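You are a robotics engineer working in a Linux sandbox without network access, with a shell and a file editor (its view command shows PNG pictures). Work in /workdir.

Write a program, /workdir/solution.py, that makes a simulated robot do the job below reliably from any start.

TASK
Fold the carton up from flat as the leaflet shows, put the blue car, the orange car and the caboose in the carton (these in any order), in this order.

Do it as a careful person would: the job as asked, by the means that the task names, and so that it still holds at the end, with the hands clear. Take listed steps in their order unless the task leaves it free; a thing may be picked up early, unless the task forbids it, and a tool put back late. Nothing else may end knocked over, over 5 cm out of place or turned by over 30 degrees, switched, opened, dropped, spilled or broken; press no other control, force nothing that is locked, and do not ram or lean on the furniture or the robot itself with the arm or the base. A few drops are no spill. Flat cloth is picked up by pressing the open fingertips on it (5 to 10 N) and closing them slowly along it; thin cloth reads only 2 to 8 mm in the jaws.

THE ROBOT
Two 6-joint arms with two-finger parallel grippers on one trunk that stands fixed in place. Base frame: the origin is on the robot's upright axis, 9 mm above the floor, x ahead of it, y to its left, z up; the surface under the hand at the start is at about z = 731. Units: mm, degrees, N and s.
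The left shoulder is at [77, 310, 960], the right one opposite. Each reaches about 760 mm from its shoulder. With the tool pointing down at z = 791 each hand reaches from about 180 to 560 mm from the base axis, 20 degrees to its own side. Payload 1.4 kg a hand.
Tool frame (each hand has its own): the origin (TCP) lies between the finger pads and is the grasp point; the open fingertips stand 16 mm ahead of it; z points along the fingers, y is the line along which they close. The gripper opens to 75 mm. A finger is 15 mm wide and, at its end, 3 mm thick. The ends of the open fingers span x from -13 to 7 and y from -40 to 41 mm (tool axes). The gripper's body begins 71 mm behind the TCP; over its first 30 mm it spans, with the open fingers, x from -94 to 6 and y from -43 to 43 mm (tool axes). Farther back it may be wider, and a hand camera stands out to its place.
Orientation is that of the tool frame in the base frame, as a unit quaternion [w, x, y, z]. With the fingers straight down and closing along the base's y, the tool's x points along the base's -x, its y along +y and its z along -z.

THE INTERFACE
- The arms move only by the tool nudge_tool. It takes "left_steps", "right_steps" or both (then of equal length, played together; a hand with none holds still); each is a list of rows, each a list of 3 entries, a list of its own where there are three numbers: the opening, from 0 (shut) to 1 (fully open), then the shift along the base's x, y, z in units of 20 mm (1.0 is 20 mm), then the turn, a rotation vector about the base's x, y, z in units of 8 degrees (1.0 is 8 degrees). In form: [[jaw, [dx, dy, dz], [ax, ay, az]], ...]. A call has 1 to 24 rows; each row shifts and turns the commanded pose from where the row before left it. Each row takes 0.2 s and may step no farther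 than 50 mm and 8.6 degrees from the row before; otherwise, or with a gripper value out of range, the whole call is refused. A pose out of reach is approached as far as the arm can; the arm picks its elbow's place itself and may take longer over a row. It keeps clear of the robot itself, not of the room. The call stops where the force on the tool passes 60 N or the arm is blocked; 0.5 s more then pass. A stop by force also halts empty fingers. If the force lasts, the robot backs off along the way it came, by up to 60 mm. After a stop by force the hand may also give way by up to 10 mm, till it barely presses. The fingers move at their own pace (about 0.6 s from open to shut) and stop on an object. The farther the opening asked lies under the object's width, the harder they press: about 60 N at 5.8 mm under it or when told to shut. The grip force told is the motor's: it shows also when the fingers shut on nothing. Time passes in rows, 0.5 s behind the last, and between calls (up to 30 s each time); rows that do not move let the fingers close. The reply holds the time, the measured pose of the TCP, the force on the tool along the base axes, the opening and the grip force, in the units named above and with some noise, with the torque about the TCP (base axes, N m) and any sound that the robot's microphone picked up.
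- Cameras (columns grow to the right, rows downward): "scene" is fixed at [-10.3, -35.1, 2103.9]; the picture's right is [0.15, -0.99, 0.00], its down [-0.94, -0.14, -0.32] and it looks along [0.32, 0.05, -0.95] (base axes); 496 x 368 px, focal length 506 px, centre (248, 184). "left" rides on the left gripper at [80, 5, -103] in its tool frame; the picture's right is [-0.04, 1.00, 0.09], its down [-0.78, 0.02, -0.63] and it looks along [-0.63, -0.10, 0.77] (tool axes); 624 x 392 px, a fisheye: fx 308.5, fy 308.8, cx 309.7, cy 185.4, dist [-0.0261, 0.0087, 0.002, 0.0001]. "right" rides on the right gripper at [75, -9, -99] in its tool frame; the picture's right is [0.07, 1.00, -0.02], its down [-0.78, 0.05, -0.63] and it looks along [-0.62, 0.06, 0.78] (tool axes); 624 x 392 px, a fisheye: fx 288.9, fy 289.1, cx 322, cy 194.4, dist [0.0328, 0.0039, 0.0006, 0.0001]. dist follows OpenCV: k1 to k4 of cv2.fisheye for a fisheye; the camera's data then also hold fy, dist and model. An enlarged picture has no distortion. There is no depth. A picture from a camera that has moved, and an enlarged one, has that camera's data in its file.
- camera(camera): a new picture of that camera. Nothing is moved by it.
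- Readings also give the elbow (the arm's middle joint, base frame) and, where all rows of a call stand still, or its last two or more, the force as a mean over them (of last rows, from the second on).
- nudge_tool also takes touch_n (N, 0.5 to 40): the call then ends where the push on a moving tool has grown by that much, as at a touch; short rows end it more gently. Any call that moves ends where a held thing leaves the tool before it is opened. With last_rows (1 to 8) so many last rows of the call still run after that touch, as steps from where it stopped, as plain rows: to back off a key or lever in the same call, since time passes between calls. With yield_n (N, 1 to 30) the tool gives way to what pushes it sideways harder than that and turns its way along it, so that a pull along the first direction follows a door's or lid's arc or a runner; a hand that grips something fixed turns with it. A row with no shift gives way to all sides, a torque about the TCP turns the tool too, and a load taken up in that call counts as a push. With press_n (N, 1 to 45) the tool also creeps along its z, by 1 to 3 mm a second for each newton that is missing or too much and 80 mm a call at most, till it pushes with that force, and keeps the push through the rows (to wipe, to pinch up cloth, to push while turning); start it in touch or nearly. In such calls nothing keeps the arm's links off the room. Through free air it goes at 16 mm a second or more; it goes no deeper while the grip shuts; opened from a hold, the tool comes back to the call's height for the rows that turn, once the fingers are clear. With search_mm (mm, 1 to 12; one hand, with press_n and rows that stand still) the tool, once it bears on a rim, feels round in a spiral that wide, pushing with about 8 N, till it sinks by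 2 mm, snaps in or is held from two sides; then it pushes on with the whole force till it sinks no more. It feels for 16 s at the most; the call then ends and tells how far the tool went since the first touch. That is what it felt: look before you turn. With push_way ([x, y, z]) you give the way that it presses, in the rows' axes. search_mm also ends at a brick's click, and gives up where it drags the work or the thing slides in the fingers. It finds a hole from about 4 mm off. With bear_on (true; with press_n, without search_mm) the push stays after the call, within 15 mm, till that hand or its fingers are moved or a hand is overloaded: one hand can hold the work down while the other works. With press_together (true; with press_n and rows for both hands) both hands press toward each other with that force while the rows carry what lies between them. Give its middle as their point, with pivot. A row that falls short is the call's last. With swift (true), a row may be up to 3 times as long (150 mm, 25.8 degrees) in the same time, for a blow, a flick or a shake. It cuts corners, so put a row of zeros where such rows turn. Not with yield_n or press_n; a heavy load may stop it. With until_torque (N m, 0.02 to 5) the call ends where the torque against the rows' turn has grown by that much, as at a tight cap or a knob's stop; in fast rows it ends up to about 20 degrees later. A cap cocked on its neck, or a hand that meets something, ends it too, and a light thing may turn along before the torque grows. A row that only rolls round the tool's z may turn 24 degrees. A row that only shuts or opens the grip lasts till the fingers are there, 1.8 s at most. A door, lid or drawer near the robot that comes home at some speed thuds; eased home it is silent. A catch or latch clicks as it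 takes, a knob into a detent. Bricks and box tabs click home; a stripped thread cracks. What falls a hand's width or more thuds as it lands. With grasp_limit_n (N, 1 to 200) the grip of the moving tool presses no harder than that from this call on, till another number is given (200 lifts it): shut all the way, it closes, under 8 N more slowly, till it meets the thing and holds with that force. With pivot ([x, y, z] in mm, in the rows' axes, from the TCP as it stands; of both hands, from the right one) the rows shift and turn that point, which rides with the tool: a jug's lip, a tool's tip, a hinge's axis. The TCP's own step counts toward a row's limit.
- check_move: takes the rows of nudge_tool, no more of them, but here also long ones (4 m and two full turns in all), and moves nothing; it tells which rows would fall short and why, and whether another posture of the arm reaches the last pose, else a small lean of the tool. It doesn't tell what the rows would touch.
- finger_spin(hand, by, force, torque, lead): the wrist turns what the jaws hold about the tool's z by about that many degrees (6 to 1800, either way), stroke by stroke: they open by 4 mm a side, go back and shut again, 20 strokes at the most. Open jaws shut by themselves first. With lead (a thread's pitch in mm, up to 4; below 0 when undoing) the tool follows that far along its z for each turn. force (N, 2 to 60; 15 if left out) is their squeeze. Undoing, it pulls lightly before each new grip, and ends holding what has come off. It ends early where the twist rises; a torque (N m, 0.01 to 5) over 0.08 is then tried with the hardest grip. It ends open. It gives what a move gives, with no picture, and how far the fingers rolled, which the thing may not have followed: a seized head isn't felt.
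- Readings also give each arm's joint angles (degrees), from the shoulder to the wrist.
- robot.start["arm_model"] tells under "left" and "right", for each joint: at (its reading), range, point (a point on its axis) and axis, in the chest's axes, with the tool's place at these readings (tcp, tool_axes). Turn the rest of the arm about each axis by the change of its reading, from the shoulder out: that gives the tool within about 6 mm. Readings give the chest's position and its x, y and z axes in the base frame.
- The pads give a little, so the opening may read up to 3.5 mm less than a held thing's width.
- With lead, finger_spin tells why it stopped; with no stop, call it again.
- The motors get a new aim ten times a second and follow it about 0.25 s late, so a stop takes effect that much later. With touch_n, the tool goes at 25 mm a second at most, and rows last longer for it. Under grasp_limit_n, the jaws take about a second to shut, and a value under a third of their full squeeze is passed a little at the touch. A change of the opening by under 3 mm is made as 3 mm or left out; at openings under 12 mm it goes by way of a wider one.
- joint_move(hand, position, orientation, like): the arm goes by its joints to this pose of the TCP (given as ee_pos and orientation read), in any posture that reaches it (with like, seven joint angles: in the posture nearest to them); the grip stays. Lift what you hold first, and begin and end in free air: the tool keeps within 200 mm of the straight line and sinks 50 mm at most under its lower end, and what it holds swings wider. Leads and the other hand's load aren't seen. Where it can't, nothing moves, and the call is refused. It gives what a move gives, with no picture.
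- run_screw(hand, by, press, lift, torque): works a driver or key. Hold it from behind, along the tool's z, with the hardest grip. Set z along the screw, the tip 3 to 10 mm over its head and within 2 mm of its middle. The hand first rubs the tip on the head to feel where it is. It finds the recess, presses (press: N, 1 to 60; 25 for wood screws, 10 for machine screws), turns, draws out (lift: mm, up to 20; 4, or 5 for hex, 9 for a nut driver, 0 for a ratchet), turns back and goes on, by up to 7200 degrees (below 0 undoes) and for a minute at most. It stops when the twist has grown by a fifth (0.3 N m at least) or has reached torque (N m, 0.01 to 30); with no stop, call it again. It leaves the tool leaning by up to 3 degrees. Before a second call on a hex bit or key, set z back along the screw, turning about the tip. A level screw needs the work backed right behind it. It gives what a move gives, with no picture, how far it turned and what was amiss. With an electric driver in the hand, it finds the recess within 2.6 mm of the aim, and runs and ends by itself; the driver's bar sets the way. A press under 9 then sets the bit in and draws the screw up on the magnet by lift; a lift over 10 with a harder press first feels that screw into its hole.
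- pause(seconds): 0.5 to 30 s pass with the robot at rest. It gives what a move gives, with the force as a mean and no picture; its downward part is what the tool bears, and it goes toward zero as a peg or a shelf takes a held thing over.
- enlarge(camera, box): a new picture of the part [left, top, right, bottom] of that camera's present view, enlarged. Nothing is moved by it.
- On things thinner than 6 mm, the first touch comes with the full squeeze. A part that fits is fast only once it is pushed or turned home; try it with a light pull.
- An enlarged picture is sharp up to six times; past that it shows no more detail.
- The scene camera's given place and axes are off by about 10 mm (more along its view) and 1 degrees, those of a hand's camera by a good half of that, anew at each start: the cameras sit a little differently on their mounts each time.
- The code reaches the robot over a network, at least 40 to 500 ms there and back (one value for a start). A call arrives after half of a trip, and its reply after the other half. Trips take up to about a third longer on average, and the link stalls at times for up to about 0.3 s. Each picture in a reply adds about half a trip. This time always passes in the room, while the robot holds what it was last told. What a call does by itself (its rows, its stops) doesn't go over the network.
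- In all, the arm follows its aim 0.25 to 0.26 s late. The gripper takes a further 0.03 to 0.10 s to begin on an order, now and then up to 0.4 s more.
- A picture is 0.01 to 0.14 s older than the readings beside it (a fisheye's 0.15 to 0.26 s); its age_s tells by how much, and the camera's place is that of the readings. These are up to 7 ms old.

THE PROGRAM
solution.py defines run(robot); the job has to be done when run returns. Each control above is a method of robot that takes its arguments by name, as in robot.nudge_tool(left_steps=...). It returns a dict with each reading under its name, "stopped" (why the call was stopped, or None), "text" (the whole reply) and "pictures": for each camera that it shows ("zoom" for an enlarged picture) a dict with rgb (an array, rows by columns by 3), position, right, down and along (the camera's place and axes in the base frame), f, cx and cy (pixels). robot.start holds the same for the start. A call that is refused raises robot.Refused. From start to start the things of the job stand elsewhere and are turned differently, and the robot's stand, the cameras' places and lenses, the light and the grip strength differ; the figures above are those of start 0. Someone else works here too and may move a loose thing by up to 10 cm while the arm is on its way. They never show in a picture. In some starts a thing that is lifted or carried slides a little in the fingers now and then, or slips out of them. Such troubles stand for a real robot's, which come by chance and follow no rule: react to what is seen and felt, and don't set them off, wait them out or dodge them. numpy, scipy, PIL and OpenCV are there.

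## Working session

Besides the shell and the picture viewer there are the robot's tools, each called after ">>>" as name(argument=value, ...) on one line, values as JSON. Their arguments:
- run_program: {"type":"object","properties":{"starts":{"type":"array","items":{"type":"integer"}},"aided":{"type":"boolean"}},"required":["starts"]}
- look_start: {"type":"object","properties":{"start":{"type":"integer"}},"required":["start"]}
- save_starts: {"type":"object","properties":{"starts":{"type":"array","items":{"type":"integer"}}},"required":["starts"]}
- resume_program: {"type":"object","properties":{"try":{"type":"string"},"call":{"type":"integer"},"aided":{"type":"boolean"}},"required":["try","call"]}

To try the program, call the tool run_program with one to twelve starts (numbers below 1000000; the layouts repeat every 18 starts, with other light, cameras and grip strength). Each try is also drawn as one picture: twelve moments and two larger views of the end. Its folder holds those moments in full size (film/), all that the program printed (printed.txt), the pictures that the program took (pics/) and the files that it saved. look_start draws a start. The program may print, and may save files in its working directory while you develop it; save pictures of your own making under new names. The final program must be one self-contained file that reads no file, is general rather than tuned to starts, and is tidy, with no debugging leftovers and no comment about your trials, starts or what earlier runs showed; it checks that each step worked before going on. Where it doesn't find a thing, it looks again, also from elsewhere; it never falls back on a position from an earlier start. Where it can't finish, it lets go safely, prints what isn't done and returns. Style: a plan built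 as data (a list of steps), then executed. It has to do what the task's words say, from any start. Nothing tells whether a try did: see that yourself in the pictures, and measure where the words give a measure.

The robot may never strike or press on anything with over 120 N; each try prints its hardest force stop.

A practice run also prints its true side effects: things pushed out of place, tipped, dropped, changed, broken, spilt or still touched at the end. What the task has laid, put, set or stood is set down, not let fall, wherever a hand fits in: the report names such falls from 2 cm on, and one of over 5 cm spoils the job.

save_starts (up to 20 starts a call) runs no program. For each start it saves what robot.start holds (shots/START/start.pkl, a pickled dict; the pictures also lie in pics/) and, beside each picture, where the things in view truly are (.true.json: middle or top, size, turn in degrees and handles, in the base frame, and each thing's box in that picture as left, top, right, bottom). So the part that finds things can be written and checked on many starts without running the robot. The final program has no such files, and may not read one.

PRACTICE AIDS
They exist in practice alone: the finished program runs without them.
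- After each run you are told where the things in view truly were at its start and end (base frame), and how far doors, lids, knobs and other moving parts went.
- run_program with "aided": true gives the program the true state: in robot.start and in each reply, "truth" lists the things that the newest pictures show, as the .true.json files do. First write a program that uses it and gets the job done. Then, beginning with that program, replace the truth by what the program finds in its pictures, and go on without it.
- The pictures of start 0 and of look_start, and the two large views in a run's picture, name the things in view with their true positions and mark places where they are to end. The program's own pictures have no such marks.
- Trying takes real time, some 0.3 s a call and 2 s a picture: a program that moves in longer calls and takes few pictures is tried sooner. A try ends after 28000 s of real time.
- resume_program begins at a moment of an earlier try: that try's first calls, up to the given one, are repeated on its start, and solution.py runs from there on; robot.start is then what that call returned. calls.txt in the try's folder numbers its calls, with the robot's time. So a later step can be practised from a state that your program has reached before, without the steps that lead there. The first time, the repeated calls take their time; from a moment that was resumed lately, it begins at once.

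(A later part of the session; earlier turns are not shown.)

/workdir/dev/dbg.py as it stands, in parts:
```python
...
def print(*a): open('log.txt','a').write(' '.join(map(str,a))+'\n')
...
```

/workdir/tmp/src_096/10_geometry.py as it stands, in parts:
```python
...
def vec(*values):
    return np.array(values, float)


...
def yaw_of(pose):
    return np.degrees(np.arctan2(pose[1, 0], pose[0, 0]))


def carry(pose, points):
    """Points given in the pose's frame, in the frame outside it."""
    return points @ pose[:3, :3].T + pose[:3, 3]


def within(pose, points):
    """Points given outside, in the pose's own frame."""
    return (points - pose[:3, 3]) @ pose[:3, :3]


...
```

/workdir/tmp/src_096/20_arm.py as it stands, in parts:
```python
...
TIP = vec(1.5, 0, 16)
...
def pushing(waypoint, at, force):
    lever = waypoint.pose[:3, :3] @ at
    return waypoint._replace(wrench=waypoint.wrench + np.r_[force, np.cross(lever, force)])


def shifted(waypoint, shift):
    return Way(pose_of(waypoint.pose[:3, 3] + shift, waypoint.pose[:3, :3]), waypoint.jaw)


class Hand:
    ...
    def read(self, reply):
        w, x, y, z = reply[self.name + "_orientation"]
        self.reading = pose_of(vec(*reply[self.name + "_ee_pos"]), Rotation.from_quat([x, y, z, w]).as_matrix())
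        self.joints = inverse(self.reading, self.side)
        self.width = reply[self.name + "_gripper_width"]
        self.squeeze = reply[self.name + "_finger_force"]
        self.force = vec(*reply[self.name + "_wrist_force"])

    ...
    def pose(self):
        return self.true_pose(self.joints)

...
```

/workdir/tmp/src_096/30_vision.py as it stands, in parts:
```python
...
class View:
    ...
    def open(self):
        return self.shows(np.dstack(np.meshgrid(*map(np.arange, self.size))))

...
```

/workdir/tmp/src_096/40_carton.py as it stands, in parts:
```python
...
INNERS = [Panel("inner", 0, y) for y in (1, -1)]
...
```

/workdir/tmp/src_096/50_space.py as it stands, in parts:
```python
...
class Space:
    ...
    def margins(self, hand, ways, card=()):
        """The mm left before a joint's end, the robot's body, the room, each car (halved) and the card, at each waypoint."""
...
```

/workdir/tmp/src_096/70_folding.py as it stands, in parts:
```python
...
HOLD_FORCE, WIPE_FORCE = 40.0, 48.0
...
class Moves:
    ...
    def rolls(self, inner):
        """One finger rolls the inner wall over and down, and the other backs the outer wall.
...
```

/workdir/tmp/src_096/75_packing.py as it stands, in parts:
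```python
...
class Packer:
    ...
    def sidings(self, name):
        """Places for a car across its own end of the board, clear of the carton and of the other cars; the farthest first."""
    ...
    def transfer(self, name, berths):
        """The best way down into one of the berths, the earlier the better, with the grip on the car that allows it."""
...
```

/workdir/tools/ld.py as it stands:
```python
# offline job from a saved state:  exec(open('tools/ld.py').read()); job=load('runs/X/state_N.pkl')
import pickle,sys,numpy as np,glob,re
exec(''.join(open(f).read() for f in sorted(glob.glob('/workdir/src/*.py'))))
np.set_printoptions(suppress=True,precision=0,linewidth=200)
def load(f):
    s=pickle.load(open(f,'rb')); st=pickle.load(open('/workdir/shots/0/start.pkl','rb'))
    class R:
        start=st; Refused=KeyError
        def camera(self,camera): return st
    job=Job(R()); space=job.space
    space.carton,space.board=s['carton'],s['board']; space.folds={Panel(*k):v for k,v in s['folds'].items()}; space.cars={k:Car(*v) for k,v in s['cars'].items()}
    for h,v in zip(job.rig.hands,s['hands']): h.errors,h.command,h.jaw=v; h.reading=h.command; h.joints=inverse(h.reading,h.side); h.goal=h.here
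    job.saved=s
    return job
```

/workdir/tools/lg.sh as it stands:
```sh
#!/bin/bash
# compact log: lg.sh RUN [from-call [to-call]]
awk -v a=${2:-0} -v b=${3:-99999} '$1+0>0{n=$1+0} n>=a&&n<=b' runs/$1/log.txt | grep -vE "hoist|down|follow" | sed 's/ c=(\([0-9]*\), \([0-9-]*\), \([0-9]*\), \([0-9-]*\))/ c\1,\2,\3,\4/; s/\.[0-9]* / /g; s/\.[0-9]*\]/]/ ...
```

```bash
cd /workdir && W=170 tools/lg.sh 097_start42 100 150; echo; W=200 tools/lg.sh 097_start45 745 850; grep -n "^13[0-9]" runs/097_start42/calls.txt | cut -c1-200 | head -12
```

```text
100 hover l sh0 [ 0 -1 1 ] [-0 0 0 ]
104 close l [-140 -2 -12] w66 g8 F [ 4 -2 33] H2 c317,74,758,-93
105 tilt l [-111 -3 13] w46 g0 F [ 0 2 42] H2 
106 rel l [-138 3 75] w75 g0 F [-1 0 -3] H3 
113 t172 r135 c30 LOOK 0 0 0 0 0 0 0 0 0 0 err -1 -1 1 1 0 1 0 0 1 1 | -1 1 0
== wall -1 0 inf sb0
121 located bl[5 -2 -2 y-1 r0 L+0]
129 at car r [ 0 -0 -1] w66 g0 F [2 0 0] H-0 
130 grip r [-0 0 0] w37 g8 F [3 1 1] H-1 
134 near r [16 9 16] w36 g12 F [18 0 44] H-0 
 ! 135 stopped in row 3 (right hand): the force on the tool passed its limit at 69 N (the readings are from after the stop); the commanded pose is now the measured one
While trying to raise the front and the back wall: stopped in row 3 (right hand): the force on the tool passed its limit at 69 N (the readings are from after the stop); t
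145 t227 r190 c45 LOOK 0 0 0 0 0 0 0 0 0 0 err 21 -1 -5 1 4 0 -1 0 1 1 | -2 1 0
! off bl(41 1 6 y12 r0 L+0)
== wall 1 0 38 sb1
149 hover l sh0 [-1 -1 0] [-0 0 -0]

745 located ca[0 -2 -2 y0 r0 L-3]
754 at car l [ 0 -0 -0] w63 g0 F [-1 0 2] H2 
755 grip l [-0 1 -2] w33 g13 F [-5 -4 -1] H1 
760 hover l sh0 [ 0 1 -0] [-0 0 0]
762 near l [-0 1 11] w33 g13 F [1 0 2] H2 
763 low l [ 0 -0 -1] w33 g13 F [-1 2 4] H2 c349,156,752,-97
764 up l [ 1 0 -0] w40 g0 F [ 0 -1 -3] H1 c347,156,752,-97
771 t1810 r2111 c352 LOOK 89 89 90 90 90 90 90 90 179 179 err 0 0 0 0 0 0 0 0 0 0 | 0 0 0 bl(48 -5 28 t0)[0 -1 -2 y0 r0 L+0] ca(-48 -3 27 t0)[1 2 -1 y0 r0 L-2]
== orange car 23 sb0
779 located or[-2 -1 -2 y0 r0 L+0]
While trying to put the cars in the carton: no free way for the left hand
794 t1844 r2134 c358 LOOK 89 89 90 90 90 90 90 90 179 179 err 1 0 0 0 0 0 0 0 0 0 | -1 0 0 bl(48 -5 28 t0)[0 -1 -2 y0 r0 L+0] ca(-48 -3 27 t0)[-1 1 -1 y0 r0 L-2]
== orange car 47 sb1
798 hover l sh0 [-1 -2 0] [ 0 -0 0]
800 grip l [ 2 -0 -0] w2 g29 F [-4 2 1] H-3 fw=90 c347,161,752,-98
801 haul l [-0 1 -5] w2 g29 F [-3 1 2] H-3 c372,161,753,-92
809 t1879 r2167 c364 LOOK 90 89 90 90 90 90 90 90 179 179 err -1 0 0 0 0 0 0 0 0 0 | 1 3 -1 bl(48 -5 28 t0)[-1 -1 -2 y1 r0 L+0] ca(-48 -4 27 t0)[-3 0 -1 y0 r0 L-2]
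817 located or[-3 -1 -2 y0 r0 L+0]
While trying to put the cars in the carton: no free way for the left hand
832 t1912 r2189 c368 LOOK 90 89 90 90 90 90 90 90 179 179 err -1 0 0 0 0 0 0 0 0 0 | 2 -1 0 bl(48 -5 28 t0)[0 1 -2 y0 r0 L+0] ca(-48 -4 27 t0)[0 0 -1 y0 r0 L-2]
== orange car inf sb2
CAN'T dev stop
Not done: put the cars in the carton (1 of 3 left)
END 836 1920.6
130:130 208.9 s nudge_tool
131:131 211.1 s nudge_tool
132:132 211.2 s check_move
133:133 213.3 s nudge_tool
134:134 216.6 s nudge_tool
135:135 217.8 s nudge_tool
136:136 218.8 s nudge_tool
137:137 219.7 s nudge_tool
138:138 221.7 s nudge_tool
139:139 221.9 s check_move
```

```bash
cd /workdir && cat src/60_eyes.py
```

```text
# ---------------------------------------------------------------- looking

TABLE_MIDDLE = level_pose(400, 50, 750, 0)
FINGERTIPS = vec((6.8, 39.8, 15.7), (6.8, -39.8, 15.7))
# A camera's pose in the frame of the flat blank, as fitted to one of its pictures.
Sighting = namedtuple("Sighting", "view pose covariance")


def sight_blank(view, guess, span, yaws):
    """The sighting of the flat blank in a picture, in a list that is empty if it doesn't show."""
    image = 0.4 * (blurred(view.paleness(), 0.7) - greenness(view))
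    carton, _ = match_outline([view], [image], guess, blank_shape(), span, yaws, 5)
    reaches = (4, 3, 2) if view.bulge is None else (14, 10, 6, 3, 2)
    pose, covariance, share = fit_camera(view, BLANK_RIMS.point, BLANK_RIMS.tangent, np.linalg.inv(carton) @ view.pose, reaches)
    return [Sighting(view, pose, covariance)] if share > (0.5 if view.bulge is None else 0.75) else []


class Eyes:
    """Finds the things, and learns from the flat blank how far each arm's readings are off."""

    def __init__(self, rig, space, mover):
        self.rig, self.space, self.mover = rig, space, mover
        self.lenses = {hand: rig.hand_view(hand) for hand in rig.hands}
        self.folds_seen = dict(space.folds)
        self.in_doubt = False

    def viewpoints(self, hand, targets, distances=(220, 340), aside=-np.inf):
        """Poses, at least so far to the hand's own side, from which its camera sees much of the target points."""
        lens, options = self.lenses[hand], []
        for _ in range(500 if aside < 0 else 2500):
            yaw, ahead, left, distance, right, up = self.space.random.uniform(
                (-100, -25, -25, distances[0], -0.6, -0.1), (100, 35, 25, distances[1], 0.6, 0.5))
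            pose = pose_of(np.zeros(3), downward(yaw, ahead, left))
            pose[:3, 3] = targets.mean(0) - carry(pose @ lens.mount, distance * unit(vec(right, -up, 1)))
            camera = pose @ lens.mount
            if pose[2, 3] < self.space.board[2, 3] + 70 or hand.side * (pose[1, 3] - targets[:, 1].mean()) < aside:
                continue
            lines = np.linspace(targets, camera[:3, 3], 8)
            free = (box_distance(lines, *BEAM) > -10).all(0)
            share = (lens.shows(lens.project(targets, camera)) & free).mean()
            steepness = unit(camera[:3, 3] - targets.mean(0))[2]
            options.append(Option(100 * (1 - share) + 60 * (1 - steepness), hand, [Way(pose, FULL_JAW)], share))
        ranked = self.space.rank(options, self.space.standing(), enough=50)
        if not ranked:
            raise Trouble("the %s hand has no place to look from" % hand.name)
        return ranked

    def go_to_best(self, options, extra_costs):
        """Takes a hand to the best of these viewpoints to which there is a way."""
        for k in np.argsort(extra_costs + list(map(cost_of, options)))[:4]:
            with suppress(Trouble):
                return self.mover.travel(options[k].hand, options[k].ways)

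    def go_apart(self, options, taken, axes):
        """Goes to a viewpoint that is near at hand but, along the axes, far from those taken; gives the camera's place."""
        hand, poses = options[0].hand, np.array([option.ways[0].pose for option in options])
        mount = self.lenses[hand].mount
        apart = sum(np.interp(norm(((poses @ mount)[:, :3, 3] - other) @ axes), (0, 35, 130), (-20, 5, 19)) for other in taken)
        self.go_to_best(options, 8 * norm(inverse(poses, hand.side) - hand.joints) - apart)
        return (hand.pose @ mount)[:3, 3]

    def steady_view(self, hand):
        self.rig.move(hand, *[hand.goal] * 3)
        return self.rig.hand_view(hand)

    def look_round(self, hand, targets, distances, shunned=(), axes=np.eye(3)):
        """Two pictures of the target points, from places that lie apart along the axes."""
        options, taken, views = self.viewpoints(hand, targets, distances)[:120], list(shunned), []
        for _ in range(2):
            taken.append(self.go_apart(options, taken, axes))
            views.append(self.steady_view(hand))
        return views

    def find_board(self, views):
        plain = carry(self.space.carton, np.array(list(product(range(-100, 101, 20), range(-140, 141, 20), [CARD]))))
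        for view in views:
            view.take_white(plain)
        mat, images = vec((1, 1), (-1, 1), (-1, -1), (1, -1)) * (BOARD_HALF - 5), list(map(greenness, views))
        views = [view.past([carry(self.space.carton, BLANK_RIMS.point)]) for view in views]
        (near, near_score), (far, far_score) = (
            match_outline(views, images, self.space.carton, mat, span, np.arange(-30, 31, 1.5), 5) for span in (10, 110))
        rough = far if far_score > 1.25 * near_score else near
        self.space.board, _ = match_outline(views, images, rough, mat, 10, np.arange(-2, 2.1, 0.4), 2.5)

    def calibrate(self, sightings):
        """Fits the blank's place and both arms' errors to the sightings of each hand."""
        tips = {}
        for hand, own in sightings.items():
            if len(own) > 1:
                views = [sighting.view for sighting in own]
                tips[hand] = find_fingertips(views, views[0].project(FINGERTIPS, views[0].mount))

        def misses(values):
            to_blank, result = np.linalg.inv(level_pose(*values[:4])), []
            for hand, errors in zip(self.rig.hands, np.split(values[4:], 2)):
                result.append((errors - Hand.USUAL_ERRORS) / Hand.ERROR_SPREAD)
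                for view, pose, covariance in sightings[hand]:
                    spread = np.linalg.cholesky(covariance + np.diag([0.6] * 3 + [0.15] * 3)**2)
                    result.append(np.linalg.solve(spread, change_between(pose, to_blank @ hand.camera_pose(view, errors))))
                if tips.get(hand) is not None:
                    seen = view.project(FINGERTIPS, nudged(view.mount, errors[Hand.MOUNT]))
                    result.append(2 * (seen - tips[hand]).ravel())
            return np.concatenate(result)

        place = np.r_[self.space.carton[:3, 3], yaw_of(self.space.carton)]
        values = least_squares(misses, np.r_[place, self.rig.left.errors, self.rig.right.errors]).x
        self.space.carton = level_pose(*values[:4])
        self.rig.left.errors, self.rig.right.errors = np.split(values[4:], 2)

    def gather_sightings(self, hand, count, span, yaws):
        """Looks at the flat blank in postures as unlike each other as can be."""
        options = self.viewpoints(hand, carry(self.space.carton, BLANK_RIMS.point[::5]))[:60]
        postures = hand.solve([option.ways[0] for option in options])[0]
        visited, found = [hand.joints], []
        while len(found) < count and len(visited) < 9:
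            self.go_to_best(options, -60 * cdist(postures, visited, w=(3, 3, 3, 2, 2, 0.5)).min(1))
            visited.append(hand.joints)
            found += sight_blank(self.steady_view(hand), self.space.carton, span, yaws)
        return found

    def take_stock(self, sightings, overhead):
        """Sets the blank's and the board's place, the arms' errors and the cameras' colour casts."""
        self.calibrate(sightings)
        every = sum(sightings.values(), overhead)
        for sighting in every:
            sighting.view.pose = self.space.carton @ sighting.pose
        if every:
            self.find_board([sighting.view for sighting in every])
        for hand, own in sightings.items():
            hand.cast = np.median([sighting.view.cast for sighting in own] or [PLAIN_CAST], 0)

    def survey(self):
        """Finds the flat blank, the board and the cars."""
        space, anywhere, nearby = self.space, (230, range(-48, 49, 3)), (130, range(-21, 22, 3))
        overhead = sight_blank(self.rig.scene_view(), TABLE_MIDDLE, *anywhere)
        for view, pose, _ in overhead:
            seen = view.told @ np.linalg.inv(pose)
            space.carton = level_pose(*seen[:2, 3], TABLE_MIDDLE[2, 3], yaw_of(seen))
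        sightings = {hand: sight_blank(view, TABLE_MIDDLE, *anywhere) for hand, view in self.lenses.items()}
        self.take_stock(sightings, overhead)
        for search in (nearby, anywhere):
            for hand, own in sightings.items():
                if len(own) < 4:
                    own += self.gather_sightings(hand, 6 - len(own), *search)
            self.take_stock(sightings, overhead)
            if min(map(len, sightings.values())) >= 4:
                return self.find_cars(list(MODELS))
        raise Trouble("the flat carton can't be made out")

    def find_cars(self, names):
        """Searches both ends of the board, and then its middle and the table round it, till the cars are found."""
        space, views = self.space, []
        for name in names:
            space.cars.pop(name, None)
        for xs, ys in (((-140, 170), (240, 470)), ((-160, 170), (0, 240)), ((-220, 0), (150, 520)), ((0, 240), (150, 520))):
            for hand in self.rig.hands:
                if missing := [name for name in names if name not in space.cars]:
                    area = vec(*product(np.linspace(*xs, 6), hand.side * np.linspace(*ys, 5), [25]))
                    views += self.look_round(hand, carry(space.board, area), (270, 380))
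                    space.cars.update({name: car for name in missing if (car := CarSearch(name, views, space).find())})

    def locate_car(self, name):
        """Measures a car from close by; if it isn't where it was last seen, searches for it first."""
        space = self.space
        for search in (name not in space.cars, True):
            if search:
                self.find_cars([name])
            if car := space.cars.get(name):
                hand = self.rig.left if car.pose[1, 3] > 0 else self.rig.right
                views = self.look_round(hand, footprint(car), (200, 280), [car.pose[:3, 3]], car.pose[:3, 1:2])
                if car := CarSearch(name, views, space).find():
                    space.cars[name] = car
                    return car
        raise Trouble("the %s can't be found" % name)

    def apparent_car(self, hand, name):
        """Where a car lies for the hand that hovers over it."""
        known = self.space.cars[name]
        car = CarSearch(name, [self.steady_view(hand)], self.space).follow(known)
        if not car or norm(within(known.pose, car.pose[:3, 3]) / (20, 12, 15)) > 1:
            raise Trouble("the %s isn't where it was" % name)
        return car

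    def step_back(self):
        """Each hand goes to its own side of the carton; gives what their cameras then see."""
        space, taken = self.space, []
        targets = carry(space.carton, rim_points(space.folds, space.folds)[::4])
        for hand in self.rig.hands:
            taken.append(self.go_apart(self.viewpoints(hand, targets, (250, 350), 120)[:120], taken, space.carton[:3, :1]))
        return [self.rig.hand_view(self.rig.left), self.steady_view(self.rig.right)]

    def inspect(self):
        """Finds where the carton lies and how far each crease is folded; gives the pictures that show it."""
        space, views, shade = self.space, [], 0.1 * bool(self.space.packed())
        for enough in (0.82 - shade, 0.7 - shade, 0.55):
            views = views[-2:] + self.step_back()
            matches = []
            for wide, folds in product((False, True), (space.folds, self.folds_seen)):
                matches.append(Match([past_cars(view, space.cars.values()) for view in views], space.carton, folds))
                matches[-1].measure(wide)
                match = max(matches, key=Match.evidence)
                if match.share() + shade > (0.89 if len(matches) == 1 else 0.75):
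                    break
            DBG4(match, len(matches))
            if match.share() > enough:
                space.move_carton(match.carton)
                space.folds, self.folds_seen = match.folds, dict(match.folds)
                for view, picture in zip(views, match.pictures):
                    view.pose = picture.view.pose
                return views
        raise Trouble("the carton can't be made out")

    def look_over(self):
        """Measures the carton, and looks for any car that the same pictures miss at its place."""
        space, views = self.space, self.inspect()
        for name, car in list(space.cars.items()):
            seen, inside = CarSearch(name, views, space).follow(car), name in space.packed()
            if not seen:
                with suppress(Trouble):
                    seen = self.locate_car(name)
            if seen or inside:
                space.cars[name] = seen or car

    def apparent_carton(self, hand, held):
        """Where the carton lies for this hand, now that it is close: that takes out the errors of this posture."""
        match = Match([past_cars(self.steady_view(hand), self.space.cars.values())], self.space.carton, self.space.folds)
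        match.refine((12, 8, 4, 2), 2)
        DBG2(match, hand)
        self.in_doubt = match.share() < 0.5 and not held and not self.in_doubt
        if self.in_doubt:
            raise Trouble("the carton isn't where it was")
        if match.share() < 0.65:
            return self.space.carton
        return hand.pose @ np.linalg.inv(nudged(hand.pose, match.slips[0])) @ match.carton
```

```bash
cd /workdir && ls runs/097_start42/pics | sed -n 1,200p | awk -F_ '$1>=118 && $1<=146' | grep png | tr '\n' ' '; cat > tmp/q.py <<'E'
exec(open('tools/ld.py').read())
for n in (113,145):
    job=load('runs/097_start42/state_%d.pkl'%n); s=job.saved; sp=job.space
    print('board',sp.board[:3,3],yaw_of(sp.board))
    for k,t in s['T'].items():
        if not k.startswith('carton '): print(k,np.array(t.get('centre')),t.get('size'),t.get('yaw'),t.get('tilt'), within(sp.board,carry(s['shift'],vec(*t['centre']))))
job=load('runs/097_start42/state_113.pkl'); sp=job.space
for p in job.packer.sidings('blue car'): print(within(sp.board,p[:3,3]),p[:3,3])
d=job.packer.transfer('blue car',job.packer.sidings('blue car')); print(d.hand.name,d.ways[-1].pose)
E
python3 tmp/q.py
```

```text
119_left.png 133_left.png 135_right.png 140_right.png 144_right.png board [317.  79. 756.] -3.1531210793318847
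carton [317.  74. 758.] [221.0, 163.0, 3.0] -93.0 0 [ 2. -5.  2.]
blue car [ 414. -189.  781.] [152.0, 36.0, 44.0] -164.0 0 [ 113. -263.   25.]
orange car [ 340. -328.  778.] [152.0, 36.0, 46.0] 137.0 5 [  47. -405.   22.]
caboose [287. 415. 781.] [128.0, 34.0, 44.0] -91.0 0 [-45. 334.  25.]
stock box kit board [317.  74. 752.] [800.0, 310.0, 9.0] -93.0 0 [ 2. -5. -4.]
stock box leaflet [654. -88. 880.] [420.0, 193.0, 265.0] -103.0 0 [ 348. -149.  124.]
caboose fourth wheelset [286. 368. 761.] None None None [-44. 287.   5.]
orange car fourth wheelset [ 297. -287.  764.] None None None [   1. -367.    8.]
board [317.  79. 756.] -3.1531210793318847
carton [317.  74. 758.] [221.0, 163.0, 3.0] -93.0 0 [ 2. -5.  2.]
blue car [ 258. -364.  764.] [152.0, 36.0, 44.0] 161.0 89 [ -33. -445.    8.]
orange car [ 340. -328.  778.] [152.0, 36.0, 46.0] 137.0 5 [  47. -405.   22.]
caboose [287. 415. 781.] [128.0, 34.0, 44.0] -91.0 0 [-45. 334.  25.]
stock box kit board [317.  74. 752.] [800.0, 310.0, 9.0] -93.0 0 [ 2. -5. -4.]
stock box leaflet [654. -88. 880.] [420.0, 193.0, 265.0] -103.0 0 [ 348. -149.  124.]
caboose fourth wheelset [286. 368. 761.] None None None [-44. 287.   5.]
orange car fourth wheelset [ 297. -287.  764.] None None None [   1. -367.    8.]
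[ -90. -440.   14.] [ 203. -356.  770.]
[ -90. -440.   14.] [ 203. -356.  770.]
right [[  -1.    0.   -0.  207.]
 [   0.    1.    0. -356.]
 [   0.    0.   -1.  792.]
 [   0.    0.    0.    1.]]
```

```bash
cd /workdir && grep -n -B8 -A4 "out of reach" runs/097_start38/log.txt | cut -c1-260 | head -30;  grep -n -B6 -A3 "out of reach" runs/097_start58/log.txt | cut -c1-260 | head -40; grep -h "out of reach" runs/097_start38/*.txt | head -3
```

```text
113-493 hold r [-6.  -3.9 -4.9] w8 g12 F [ 2  2 22] H-2 bw=90 fw=83 lbe=90 low=87 rbe=86 rfe=80 row=35 c=(346, 55, 746, -89)
114-494 w2 l [-1.3 -3.5  1.6] w42 g0 F [ 0  1 -3] H23 
115-495 w3 l [ 3.3 -8.9  4.5] w38 g1 F [-2  2  6] H21 fw=86 lfe=92 liw=33 low=90 lwt=100
116-  ! 496 stopped in row 13 (left hand): the held thing left the tool; the commanded pose is now the measured one
117-  ! 497 stopped in row 4 (left hand): the held thing left the tool; the commanded pose is now the measured one
118-  ! 498 stopped in row 5 (left hand): the held thing left the tool; the commanded pose is now the measured one
119-499 w24 l [ 3.3 -7.3 -0.4] w9 g28 F [ 6 -9 -3] H24 bw=88 fw=84 lfe=90 liw=111 lwt=69 rbe=84 c=(345, 54, 747, -89)
120-500 w12 l [ 2.6 -7.8  0.1] w9 g13 F [ 6 -8 -3] H23 liw=107 lwt=73 rbe=83 c=(344, 54, 748, -88)
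121:  ! 501 left hand out of reach, approached as far as the arm can: row 5 (row 5: the arm would meet the robot's body; short by 7.0 mm and 2.0 degrees)
122:While trying to roll the side walls over till their tabs click: a pose was out of reach
123:  ! 504 left hand out of reach, approached as far as the arm can: row 1 (row 1: the arm would meet the robot's body; short by 6.0 mm and 1.0 degrees)
124:  ! 506 left hand out of reach, approached as far as the arm can: row 1 (row 1: the arm would meet the robot's body; short by 10.0 mm and 0.0 degrees)
125-514 match 3 sh0.89
126-514 t1028 r1262 c271 LOOK 76 77 84 82 79 77 35 50 107 40 err 0 1 1 0 0 0 -2 7 -16 -2 | 1 -1 1
127-== inner 0 -1 inf sb0
128-522 located or[-5 2 -6 y0 r0 L+0]
172-690 hold r [-4.9 -5.8 -7.2] w5 g3 F [ 1  2 22] H1 bw=90 fw=84 lbe=90 liw=5 rbe=86 rfe=82 row=37 rwt=35 c=(349, 64, 746, -90)
173-691 w2 l [-2.3 -3.  -0.2] w42 g0 F [0 2 1] H22 
174-692 w3 l [ 2.7 -6.1  4.3] w38 g1 F [-2  2  5] H22 fw=86 liw=33 lwt=98 c=(348, 64, 746, -90)
175-  ! 693 stopped in row 16 (left hand): the held thing left the tool; the commanded pose is now the measured one
176-  ! 694 stopped in row 3 (left hand): the held thing left the tool; the commanded pose is now the measured one
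177-695 w24 l [ 2.  -3.5  0.3] w9 g9 F [ 6 -5 -6] H23 bw=89 liw=111 lwt=69 rbe=85 rfe=81 c=(347, 62, 748, -90)
178:  ! 696 left hand out of reach, approached as far as the arm can: row 7 (row 7: the arm would meet the robot's body; short by 4.0 mm and 1.0 degrees)
179:While trying to roll the side walls over till their tabs click: a pose was out of reach
180:  ! 699 left hand out of reach, approached as far as the arm can: row 1 (row 1: the arm would meet the robot's body; short by 4.0 mm and 1.0 degrees)
181-709 match 2 sh0.89
182-709 follow or[2 4 -7 y-4 r0 L+0] -0.19 of 99 4 2 0
183-718 located or[-4 4 -7 y0 r0 L+0]
  ! 501 left hand out of reach, approached as far as the arm can: row 5 (row 5: the arm would meet the robot's body; short by 7.0 mm and 2.0 degrees)
While trying to roll the side walls over till their tabs click: a pose was out of reach
  ! 504 left hand out of reach, approached as far as the arm can: row 1 (row 1: the arm would meet the robot's body; short by 6.0 mm and 1.0 degrees)
```

```bash
cd /workdir && grep -h -E " (seat|rock|off|top|land) |click|== inner" runs/097_start45/log.txt | sed 's/\.[0-9]* / /g; s/\.[0-9]*\]/]/g' | tr -s ' ' | cut -c1-130 | head -70
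```

```text
== inner 0 1 0 sb0
475 seat l [ -5 103 11] w9 g16 F [ 2 -2 32] H22 liw=112 lwt=68
476 rock l [ -2 103 10] w9 g17 F [ 1 -3 24] H22 liw=110 lwt=70
479 seat l [ -4 103 11] w9 g35 F [ 1 -2 30] H22 liw=112 lwt=68
480 rock l [ -3 103 11] w9 g36 F [ 4 -4 29] H22 liw=111 lwt=69
482 off l [ 1 109 92] w22 g0 F [ 1 -1 -5] H22 lbe=89 lfe=84 liw=63 low=51 lwt=44 rfe=79 c=(346, 171, 752, -94)
== inner 0 -1 inf sb0
544 seat r [ -23 -112 4] w9 g14 F [ 2 3 31] H23 riw=112 rwt=68
545 rock r [ -25 -110 1] w9 g15 F [ 3 4 26] H22 riw=111 rwt=69
548 seat r [ -26 -111 4] w9 g22 F [ 2 4 31] H23 riw=119
549 rock r [ -28 -109 3 ] w9 g24 F [ 4 3 28] H24 riw=116 rwt=64
552 seat r [ -25 -111 4] w8 g38 F [ 3 4 32] H23 
553 rock r [ -28 -109 3] w9 g33 F [ 4 5 30] H24 riw=117 rwt=62
555 off r [ -19 -104 83] w22 g0 F [ 1 1 -3] H24 lbe=88 lfe=83 rbe=88 rfe=82 riw=68 row=52 rwt=38
== inner 0 -1 0 sb1
582 seat r [ -26 -112 -2] w9 g15 F [-3 0 31] H14 riw=106 rwt=74
583 rock r [ -22 -111 -6 ] w9 g15 F [-6 1 31] H14 riw=109 rwt=71
586 seat r [ -25 -114 -1] w9 g21 F [ 0 3 34] H16 riw=117 rwt=63
587 rock r [ -23 -114 -4 ] w9 g22 F [-8 2 31] H15 riw=111 rwt=69
590 seat r [ -23 -113 -1] w8 g41 F [-1 6 35] H16 
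591 rock r [ -21 -114 -2] w9 g34 F [-9 3 34] H15 riw=113 rwt=67
593 off r [ -22 -107 75] w22 g0 F [ 2 2 -3] H16 fw=91 rbe=83 rfe=88 riw=67 row=56 rwt=39 c=(341, 162, 752, -93)
== inner 0 1 5 sb1
 ! 622 heard: click, click
622 seat l [ 2 104 8] w10 g14 F [-1 -1 30] H20 liw=100 lwt=80
623 rock l [ 6 104 4] w10 g12 F [-21 2 26] H20 fw=86 lwt=81 c=(350, 157, 752, -97)
625 off l [ 2 104 84] w22 g0 F [ 1 -1 -4] H21 lwt=80 c=(352, 157, 752, -98)
== inner 0 1 0 sb1
642 land l [ -5 104 63] w0 g33 F [-3 0 6] H2 fw=87
643 top l [ -9 103 57] w0 g33 F [ 3 -1 27] H2 liw=89 lwt=91
== inner 0 -1 0 sb2
 ! 672 heard: click, click
673 seat r [ -3 -117 -10] w10 g18 F [ 0 2 39] H26 fw=89 riw=100 rwt=80
674 rock r [ -6 -115 -11] w10 g16 F [ 8 3 40] H28 riw=101 rwt=79
676 off r [ -1 -108 67] w22 g0 F [ 0 0 -4] H28 riw=102 rwt=78
== inner 0 -1 0 sb2
693 land l [ -1 -108 64] w0 g32 F [-3 3 9] H2 
694 top l [ -4 -105 57] w0 g32 F [ 2 0 30] H1 riw=90 rwt=90
```

```bash
cd /workdir && cat > tools/wipes.py <<'E'
import re,sys,glob
for f in sorted(sum((glob.glob('runs/%s_*/log.txt'%a) for a in sys.argv[1:]),[])):
    hz={}; ang={}; out=''; ck=''
    for l in open(f):
        for k,v in re.findall(r'\b([lr](?:iw|wt))=(-?\d+)',l): ang[k]=int(v)
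        m=re.match(r'== inner 0 (-?1)',l)
        if m:
            if out: print(out)
            side='l' if m[1]=='1' else 'r'; out=''
        m=re.match(r'\d+ hover (.) sh(\S+) \[(.*?)\]',l)
        if m: hz[m[1]]=float(m[3].split()[2]) if float(m[2])>=.65 else 0
        if 'heard: click' in l: ck='*'
        m=re.match(r'(\d+) (seat|rock|off) (.) \[(.*?)\] w(\d+) g(\d+) F \[(.*?)\]',l)
        if m:
            if not out: out=f[5:8]+'_'+f[14:-8]+' '+m[1]
            if m[2]=='off': out+=' off %d/%d'%(ang[side+'wt'],ang[side+'iw'])
            else: out+=' %s z%d g%s F%s t%d%s'%('|' if m[2]=='seat' else '>',float(m[4].split()[2])+hz[m[3]],m[6],m[7].split()[2],ang[side+'wt'],ck)
            ck=''
    if out: print(out)
E
python3 tools/wipes.py 08? 09?
```

```text
082_21 418 | z10 g19 F33 t73 > z8 g20 F31 t81* off 81/99
082_21 467 | z7 g53 F33 t102 > z6 g49 F31 t101 off 94/2
082_21 562 | z-1 g40 F48 t108 > z-2 g37 F45 t93 off 103/3
082_23 457 | z8 g32 F31 t65 > z8 g34 F28 t77 off 77/102
082_23 508 | z5 g36 F33 t71* > z3 g38 F30 t80* off 80/99
082_25 447 | z0 g37 F35 t73 > z-4 g26 F30 t82* off 82/98
082_25 481 | z9 g34 F31 t74* > z9 g35 F31 t76 off 76/103
082_30 383 | z-9 g15 F37 t79 > z-9 g16 F36 t79 off 79/100
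082_30 416 | z-6 g11 F37 t79 > z-6 g10 F39 t79 off 79/100
082_32 452 | z-6 g16 F38 t81* > z-6 g16 F39 t81 off 80/99
082_32 501 | z3 g31 F32 t78 > z0 g32 F30 t82* off 81/98
082_34 480 | z8 g16 F30 t81* > z7 g17 F30 t82 off 82/98
082_34 532 | z3 g30 F45 t72 > z0 g33 F44 t81* off 81/98
091_37 416 | z-3 g11 F31 t68 > z-3 g12 F32 t67 off 39/65
091_37 452 | z5 g15 F32 t86* > z2 g15 F30 t89 off 88/91
091_37 498 | z-2 g10 F30 t80* > z-2 g9 F28 t80 off 78/101
091_39 464 | z-8 g17 F39 t68 > z-10 g17 F35 t68 off 40/65
091_50 501 | z5 g19 F33 t80 > z4 g19 F31 t82* off 82/98
091_50 548 | z-4 g0 F36 t154 > z-4 g0 F36 t154 off 154/25
091_50 580 | z-10 g2 F43 t71 > z-10 g4 F44 t71 off 89/92
091_50 614 | z2 g25 F31 t86* > z0 g26 F31 t92 off 98/84
091_51 432 | z-8 g12 F38 t82* > z-8 g12 F40 t82 off 82/97
091_51 484 | z-8 g9 F33 t82* > z-8 g9 F32 t82 off 82/97
091_53 533 | z-3 g27 F34 t80* > z-5 g28 F29 t84 off 84/95
091_53 569 | z6 g20 F31 t74* > z6 g22 F29 t81 off 81/98
095_39 608 | z-3 g16 F36 t87* > z-6 g16 F36 t88 off 86/93
095_39 659 | z5 g14 F30 t74 > z3 g15 F29 t80* off 78/101
097_38 599 | z-9 g14 F36 t80* > z-10 g15 F39 t80 off 80/99
097_38 649 | z2 g32 F28 t81* > z0 g34 F27 t82 off 82/98
097_42 566 | z9 g16 F36 t81* > z7 g15 F35 t83 off 82/97
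097_42 617 | z9 g35 F30 t81* > z8 g36 F30 t82 off 81/98
097_45 475 | z10 g16 F32 t68 > z8 g17 F24 t70 | z10 g35 F30 t68 > z9 g36 F29 t69 off 44/63
097_45 544 | z5 g14 F31 t68 > z2 g15 F26 t69 | z5 g22 F31 t60 > z3 g24 F28 t64 | z5 g38 F32 t60 > z4 g33 F30 t62 off 38/68
097_45 582 | z0 g15 F31 t74 > z-4 g15 F31 t71 | z0 g21 F34 t63 > z-2 g22 F31 t69 | z0 g41 F35 t63 > z0 g34 F34 t67 off 39/67
097_45 622 | z9 g14 F30 t80* > z6 g12 F26 t81 off 80/100
097_45 673 | z-8 g18 F39 t80* > z-8 g16 F40 t79 off 78/102
097_47 434 | z-6 g14 F27 t81* > z-6 g15 F25 t81 off 81/98
097_47 498 | z5 g14 F18 t81* > z2 g14 F14 t81 off 81/98
097_68 475 | z4 g32 F34 t73 > z4 g33 F30 t78 off 78/101
097_68 533 | z2 g22 F46 t81* > z1 g23 F42 t87 off 87/93
```

```bash
cd /workdir && ls runs/097_start38/state_* runs/097_start58/state_* runs/097_start45/state_*| sed 's/runs.097_start//; s/state_//; s/.pkl//' | tr '\n' ' '; grep -h -E "^== inner" runs/097_start38/log.txt runs/097_start58/log.txt; grep -h -E " (seat|rock|off) |click" runs/094_start39/log.txt | cut -c1-120; cat > tmp/q.py <<'E'
exec(open('tools/ld.py').read())
import os
for r,c in (('38',493),('58',690)):
    n=max(k for k in [int(f[6:-4]) for f in os.listdir('runs/097_start'+r) if f.startswith('state_')] if k<c)
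    job=load('runs/097_start%s/state_%d.pkl'%(r,n)); s=job.saved; sp=job.space
    print([t['now'] for k,t in s['T'].items() if k.startswith('carton ') and 'now' in t])
    inner=[p for p in INNERS if p.y==1][0]
    work,*holds=job.folder.moves.rolls(inner)
    h=work.hand; last=work.ways[-1]
    print(n,h.name,work.cost,last.pose[:3,2]*100,last.pose[:3,0]*100)
    for dz in (0,-10,-20,-28):
        w=pushing(shifted(last,dz*Z),TIP,-WIPE_FORCE*Z*(dz<0))
        print(dz,sp.margins(h,[w])[:,0])
E
python3 tmp/q.py
```

```text
38/123 38/140 38/159 38/190 38/207 38/227 38/246 38/266 38/290 38/317 38/343 38/368 38/389 38/414 38/442 38/469 38/514 38/544 38/565 38/610 38/627 38/660 38/676 38/713 38/747 38/784 38/92 45/102 45/123 45/147 45/164 45/183 45/203 45/230 45/258 45/285 45/302 45/327 45/344 45/369 45/400 45/417 45/444 45/498 45/515 45/563 45/601 45/633 45/651 45/684 45/702 45/737 45/771 45/794 45/809 45/832 45/84 58/113 58/135 58/153 58/174 58/198 58/223 58/243 58/273 58/288 58/312 58/337 58/364 58/394 58/401 58/418 58/443 58/474 58/491 58/518 58/537 58/562 58/592 58/613 58/642 58/667 58/718 58/85 == inner 0 1 15 sb0
== inner 0 -1 inf sb0
== inner 0 -1 0 sb0
== inner 0 1 0 sb1
== inner 0 1 0 sb1
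== inner 0 1 52 sb0
== inner 0 -1 inf sb0
[79.6, 41.8, -0.7, 37.8, 72.7, 40.0, 33.8, -1.0, 83.5, 77.1, 70.7, 77.8]
469 left 15.0 [ 50.  -1. -87.] [-87.   1. -50.]
0 [ 23.  24.  32.  23.  21.  35. 119. 398. 164. 362.  68. 145. 121. 181.]
-10 [ 21. -29.  39.  22.  21.  38. 117. 397. 159. 369.  58. 143. 120. 179.]
-20 [ 20. -29.  44.  22.  21.  42. 115. 396. 154. 377.  48. 142. 119. 178.]
-28 [ 20. -29.  48.  22.  21.  46. 114. 396. 150. 383.  40. 141. 118. 177.]
[80.8, 81.2, 33.8, 38.0, 72.5, -0.8, 29.0, 38.2, -0.3, 67.7, 77.2, 77.6]
667 left 15.0 [ 50.  -1. -87.] [-87.   2. -50.]
0 [ 23.  27.  38.  22.  26.  39. 115. 411.  94. 356.  68. 158. 126. 165.]
-10 [ 20. -24.  45.  21.  26.  42. 113. 410.  89. 364.  58. 157. 125. 164.]
-20 [ 20. -24.  50.  21.  26.  46. 111. 409.  84. 373.  48. 155. 125. 162.]
-28 [ 20. -24.  54.  21.  26.  50. 110. 409.  80. 381.  40. 155. 124. 162.]
```

```bash
cd /workdir && cat tools/sub.py; cat src/45_tracking.py; cat dev/t7.py dev/p.py
```

```text
def sub(f,a,b,n=1):
    import glob
    f=glob.glob('/workdir/src/%s*.py'%f)[0] if isinstance(f,int) else f
    s=open(f).read(); assert s.count(a)>=1,(f,a); assert n!=1 or s.count(a)==1,('many',a); open(f,'w').write(s.replace(a,b))
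def cut(f,a,b,new):
    import glob
    f=glob.glob('/workdir/src/%s*.py'%f)[0] if isinstance(f,int) else f
    s=open(f).read(); i=s.index(a); j=s.index(b,i+1) if b else len(s); open(f,'w').write(s[:i]+new+s[j:])
# ---------------------------------------------------------------- following the carton in pictures

FLAT_BOUNDS = np.array([(flat_corners(panel).min(0), flat_corners(panel).max(0)) for panel in PANELS])[:, :, None, :2]
ROLLED_IN = np.array([panel.kind in ("floor", "ear", "inner") for panel in PANELS])[RIMS.panel]
FOLD_RANGES = {"wall": range(0, 97, 3), "ear": range(-12, 112, 4), "outer": range(0, 94, 6), "inner": range(0, 181, 6)}


def panel_poses(folds):
    return np.array([panel_pose(panel, folds) for panel in PANELS])


def folded(rims, poses):
    """The places, directions and face normals of rim points on the folded carton."""
    rotations, shifts = poses[rims.panel, :3, :3], poses[rims.panel, :3, 3]
    points, tangents = (np.einsum("nij,nj->ni", rotations, vectors) for vectors in (rims.point, rims.tangent))
    return points + shifts, tangents, rotations[..., 2] * rims.face[:, None]


def first_card(eye, targets, poses, own):
    """How far along each line from the eye to a target (which is at 1) it meets a panel other than its own."""
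    eyes, ends = ((points - poses[:, None, :3, 3]) @ poses[:, :3, :3] for points in (eye, targets))
    shares = (CARD / 2 - eyes[..., 2]) / (ends[..., 2] - eyes[..., 2] + 1e-9)
    spots = (eyes + shares[..., None] * (ends - eyes))[..., :2]
    hits = ((spots > FLAT_BOUNDS[:, 0] - 1) & (spots < FLAT_BOUNDS[:, 1] + 1)).all(-1) & (shares > 0)
    hits[own, np.arange(len(own))] = False
    return np.where(hits, shares, np.inf).min(0)


def showing_rims(eye, folds):
    """The rim points that an eye in the carton's frame sees as an edge from card to something darker."""
    poses = panel_poses(folds)
    points, tangents, normals = folded(RIMS, poses)
    sight = unit(eye - points)
    aside = np.cross(tangents, sight)
    turned = (sight * normals).sum(1) > 0.12
    flutes = (RIMS.kind > CREASE) & ((sight * np.cross(tangents, normals)).sum(1) > 0.35)
    slot = RIMS.kind == SLOT
    likely = (turned | flutes & ~slot & (points[:, 2] > 15)) & (norm(aside) > 0.4)
    for inner in INNERS:
        if is_rolled(inner, folds):
            likely &= ~(ROLLED_IN & (RIMS.point[:, 1] * inner.y > 0))
    rims, places, aside = RIMS[likely], points[likely], unit(aside[likely])
    in_view = first_card(eye, places - aside + 4 * sight[likely], poses, rims.panel) > 1
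    card_left, card_right = (np.isfinite(first_card(eye, places + k * aside, poses, rims.panel)) for k in (-5, 5))
    showing = in_view & (turned[likely] | card_left) & ((flutes | slot)[likely] | ~card_right)
    return rims[showing], places[showing], tangents[likely][showing]


class Edges:
    """A picture's edges from card to something darker, sorted by the way they face."""

    def __init__(self, view):
        self.view, self.image = view, view.whiteness()
        slopes = [cv2.Sobel(blurred(self.image, 0.7), -1, *order) / -8 for order in ((1, 0), (0, 1))]
        crests = cv2.Canny(*[np.int16(1000 * slope) for slope in slopes], 45, 90, L2gradient=True) > 0
        heading = np.arctan2(slopes[1], slopes[0])
        self.distances = np.array([
            cv2.distanceTransform(np.uint8(~(crests & (np.cos(heading - k * np.pi / 4) > 0.78))), cv2.DIST_L2, 3)
            for k in range(8)])
        self.open = view.open()

    def nearness(self, points, normals, sigma):
        """1 where a point falls on an edge that faces its way, 0 far from one, NaN where it is hidden."""
        row, column = self.view.cells(points)
        heading = np.round(np.arctan2(normals[..., 1], normals[..., 0]) * 4 / np.pi).astype(int) % 8
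        return np.where(self.open[row, column], np.exp(-(self.distances[heading, row, column] / sigma)**2 / 2), np.nan)

    def expected(self, carton, folds):
        """The rims that should show, their places in the carton's frame, and the way they face in the picture."""
        rims, points, tangents = showing_rims(within(carton, self.view.pose[:3, 3]), folds)
        return rims, points, edge_frames(self.view, points, tangents, np.linalg.inv(carton) @ self.view.pose)[2]

    def tally(self, carton, folds, sigma):
        """For each panel, how much edge is found and how much should show; rims that overlap count once."""
        rims, points, normals = self.expected(carton, folds)
        fits = self.nearness(carry(carton, points), normals, sigma)
        seen = np.isfinite(fits)
        pixels = self.view.project(carry(carton, points[seen]))
        weights = 1 / np.exp(-cdist(pixels, pixels, "sqeuclidean") / 18).sum(1)
        return np.array([np.bincount(rims.panel[seen], amounts, len(PANELS)) for amounts in (weights * fits[seen], weights)])

    def search(self, carton, folds, span, swing, step):
        """The best place of the carton within span mm and swing degrees, and the evidence for it."""
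        _, points, normals = self.expected(carton, folds)
        offsets, thin = np.arange(-span, span + 1, step), 1 + step // 4
        shifts, found = vec(*product(offsets, offsets, [0])), []
        for yaw in np.arange(-swing, swing + 0.1, step / 2):
            places = carry(carton, points[::thin] @ turn(Z, yaw).T + shifts[:, None])
            scores = thin * np.nansum(self.nearness(places, normals[::thin], 1.5 + step / 2) - 0.4, -1) - norm(shifts) / 20
            found.append((scores.max(), *shifts[scores.argmax()], yaw))
        score, *place = max(found)
        return score, carton @ level_pose(*place)


class Match:
    """Lays the folded carton on a set of pictures; each hand may be a little off where it is thought to be."""

    def __init__(self, views, carton, folds):
        self.pictures = list(map(Edges, views))
        self.carton, self.folds = carton, dict(folds)
        self.tools = [view.hand.true_pose(view.joints) for view in views]
        self.mounts = [np.linalg.inv(tool) @ view.hand.camera_pose(view) for tool, view in zip(self.tools, views)]
        self.set_slips(np.zeros((len(views), 6)))

    def set_slips(self, slips):
        self.slips = slips
        for picture, tool, mount, slip in zip(self.pictures, self.tools, self.mounts, slips):
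            picture.view.pose = nudged(tool, slip) @ mount

    def tally(self, folds, sigma, panels=PANELS):
        amounts = sum(picture.tally(self.carton, folds, sigma) for picture in self.pictures)
        return amounts[:, list(map(PANELS.index, panels))].sum(1)

    def share(self, panels=PANELS):
        """The share of the edges that should show and do."""
        found, due = self.tally(self.folds, 2, panels)
        return found / max(due, 12)

    def evidence(self):
        found, due = self.tally(self.folds, 2)
        return found - due / 2

    def place(self, wide):
        self.set_slips(0 * self.slips)
        if wide:
            self.carton = max((picture.search(self.carton, self.folds, 128, 40, 8) for picture in self.pictures), key=first_of)[1]
        places = [picture.search(self.carton, self.folds, 21, 6, 3)[1] for picture in self.pictures]
        self.carton = nudged(places[0], np.mean([change_between(places[0], place) for place in places], 0))
        self.set_slips(np.array([change_between(tool, self.carton @ np.linalg.inv(place) @ tool)
                                 for tool, place in zip(self.tools, places)]))

    def scan(self, panels):
        """Tries all angles of these creases, coarsely and then finely."""
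        expected = vec(*[self.folds[panel] for panel in panels])

        def ranked(choices, sigma):
            def score(angles):
                found, due = self.tally({**self.folds, **dict(zip(panels, angles))}, sigma)
                return found - due / 2 - min(norm(angles - expected) / 8, 8 if expected[-1] > ROLLED else 2)
            return sorted(choices, key=score, reverse=True)

        choices = vec(*product(*[FOLD_RANGES[panel.kind] for panel in panels]))
        if len(panels) > 1:
            at_rest = (choices[:, 0] > 70) | (choices[:, 1] < 135)
            choices = choices[at_rest & (norm(choices - expected) < (25 if self.share(panels) > 0.8 else np.inf))]
        if panels[0] in WALLS and self.held_square():
            choices = choices[choices[:, 0] > 70]
        coarse = ranked(choices, 5)[:2]
        steps = vec(*product((0, -2, 2, -4, 4), repeat=len(panels)))
        self.folds.update(zip(panels, ranked(np.vstack([angles + steps for angles in [expected, *coarse]]), 2.5)[0]))

    def refine(self, reaches, leeway):
        """Fits the carton's place and folds (known to about leeway mm and degrees) and the hands' slips to the edges."""
        self.folds.update(self.held_square())
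        start, angles = self.carton, vec(*self.folds.values())
        play = [0.3 if panel in self.held_square() else leeway for panel in self.folds]
        spread = np.r_[leeway, leeway, leeway / 3, play, np.tile((4, 4, 3, 0.7, 0.7, 0.7), len(self.pictures))]
        values = np.r_[np.zeros(3 + len(angles)), self.slips.ravel()]

        def adopt(trial):
            self.carton = start @ level_pose(*trial[:2], 0, trial[2])
            self.folds = dict(zip(self.folds, angles + trial[3:3 + len(angles)]))
            self.set_slips(trial[3 + len(angles):].reshape(-1, 6))
            return self.carton @ panel_poses(self.folds)

        def misses(trial):
            poses = adopt(trial)
            return np.concatenate([((view.project(folded(rims, poses)[0]) - found) * normals).sum(1)
                                   for view, rims, found, normals in pairs])

        for reach in reaches:
            pairs, poses = [], adopt(values)
            for picture in self.pictures:
                view, rims = picture.view, picture.expected(self.carton, self.folds)[0]
                found, normals, good = snap_to_edges(view, picture.image, *folded(rims, poses)[:2], view.pose, reach)
                pairs.append((view, rims[good], found[good], normals[good]))
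            values = robust_fit(misses, values, spread, max(0.7, reach / 3))
        adopt(values)

    def held_square(self):
        """The creases that the rolled side walls hold at their final angles."""
        rolled = [inner for inner in INNERS if is_rolled(inner, self.folds)]
        panels = sum(map(whole_side, rolled), WALLS if len(rolled) == 2 else [])
        return {panel: 179.0 if panel in INNERS else 89.5 for panel in panels}

    def measure(self, wide):
        self.place(wide)
        self.refine((8, 4), 5)
        for _ in range(3):
            before = dict(self.folds)
            for panels in [[panel] for panel in WALLS + EARS if panel not in self.held_square()] + list(map(side_flap, OUTERS)):
                self.scan(panels)
            self.refine((6, 3, 2), 10)
            if max(abs(self.folds[panel] - before[panel]) for panel in before) < 8:
                break




def run(robot):
    job=boot(robot,STATE); rig=job.rig
    G['split']=SPL
    def hook():
        if G['spy'].n>FROM: [rig.robot.camera(camera=c) for c in CAMS]
    G['hook']=hook
    try: ACT(job)
    except Trouble as e: print("CAN'T",e)
SPL=4; FROM=9999; CAMS=()
def ACT(job):
    job.folder.lock_side(Panel('inner',0,-1))
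```

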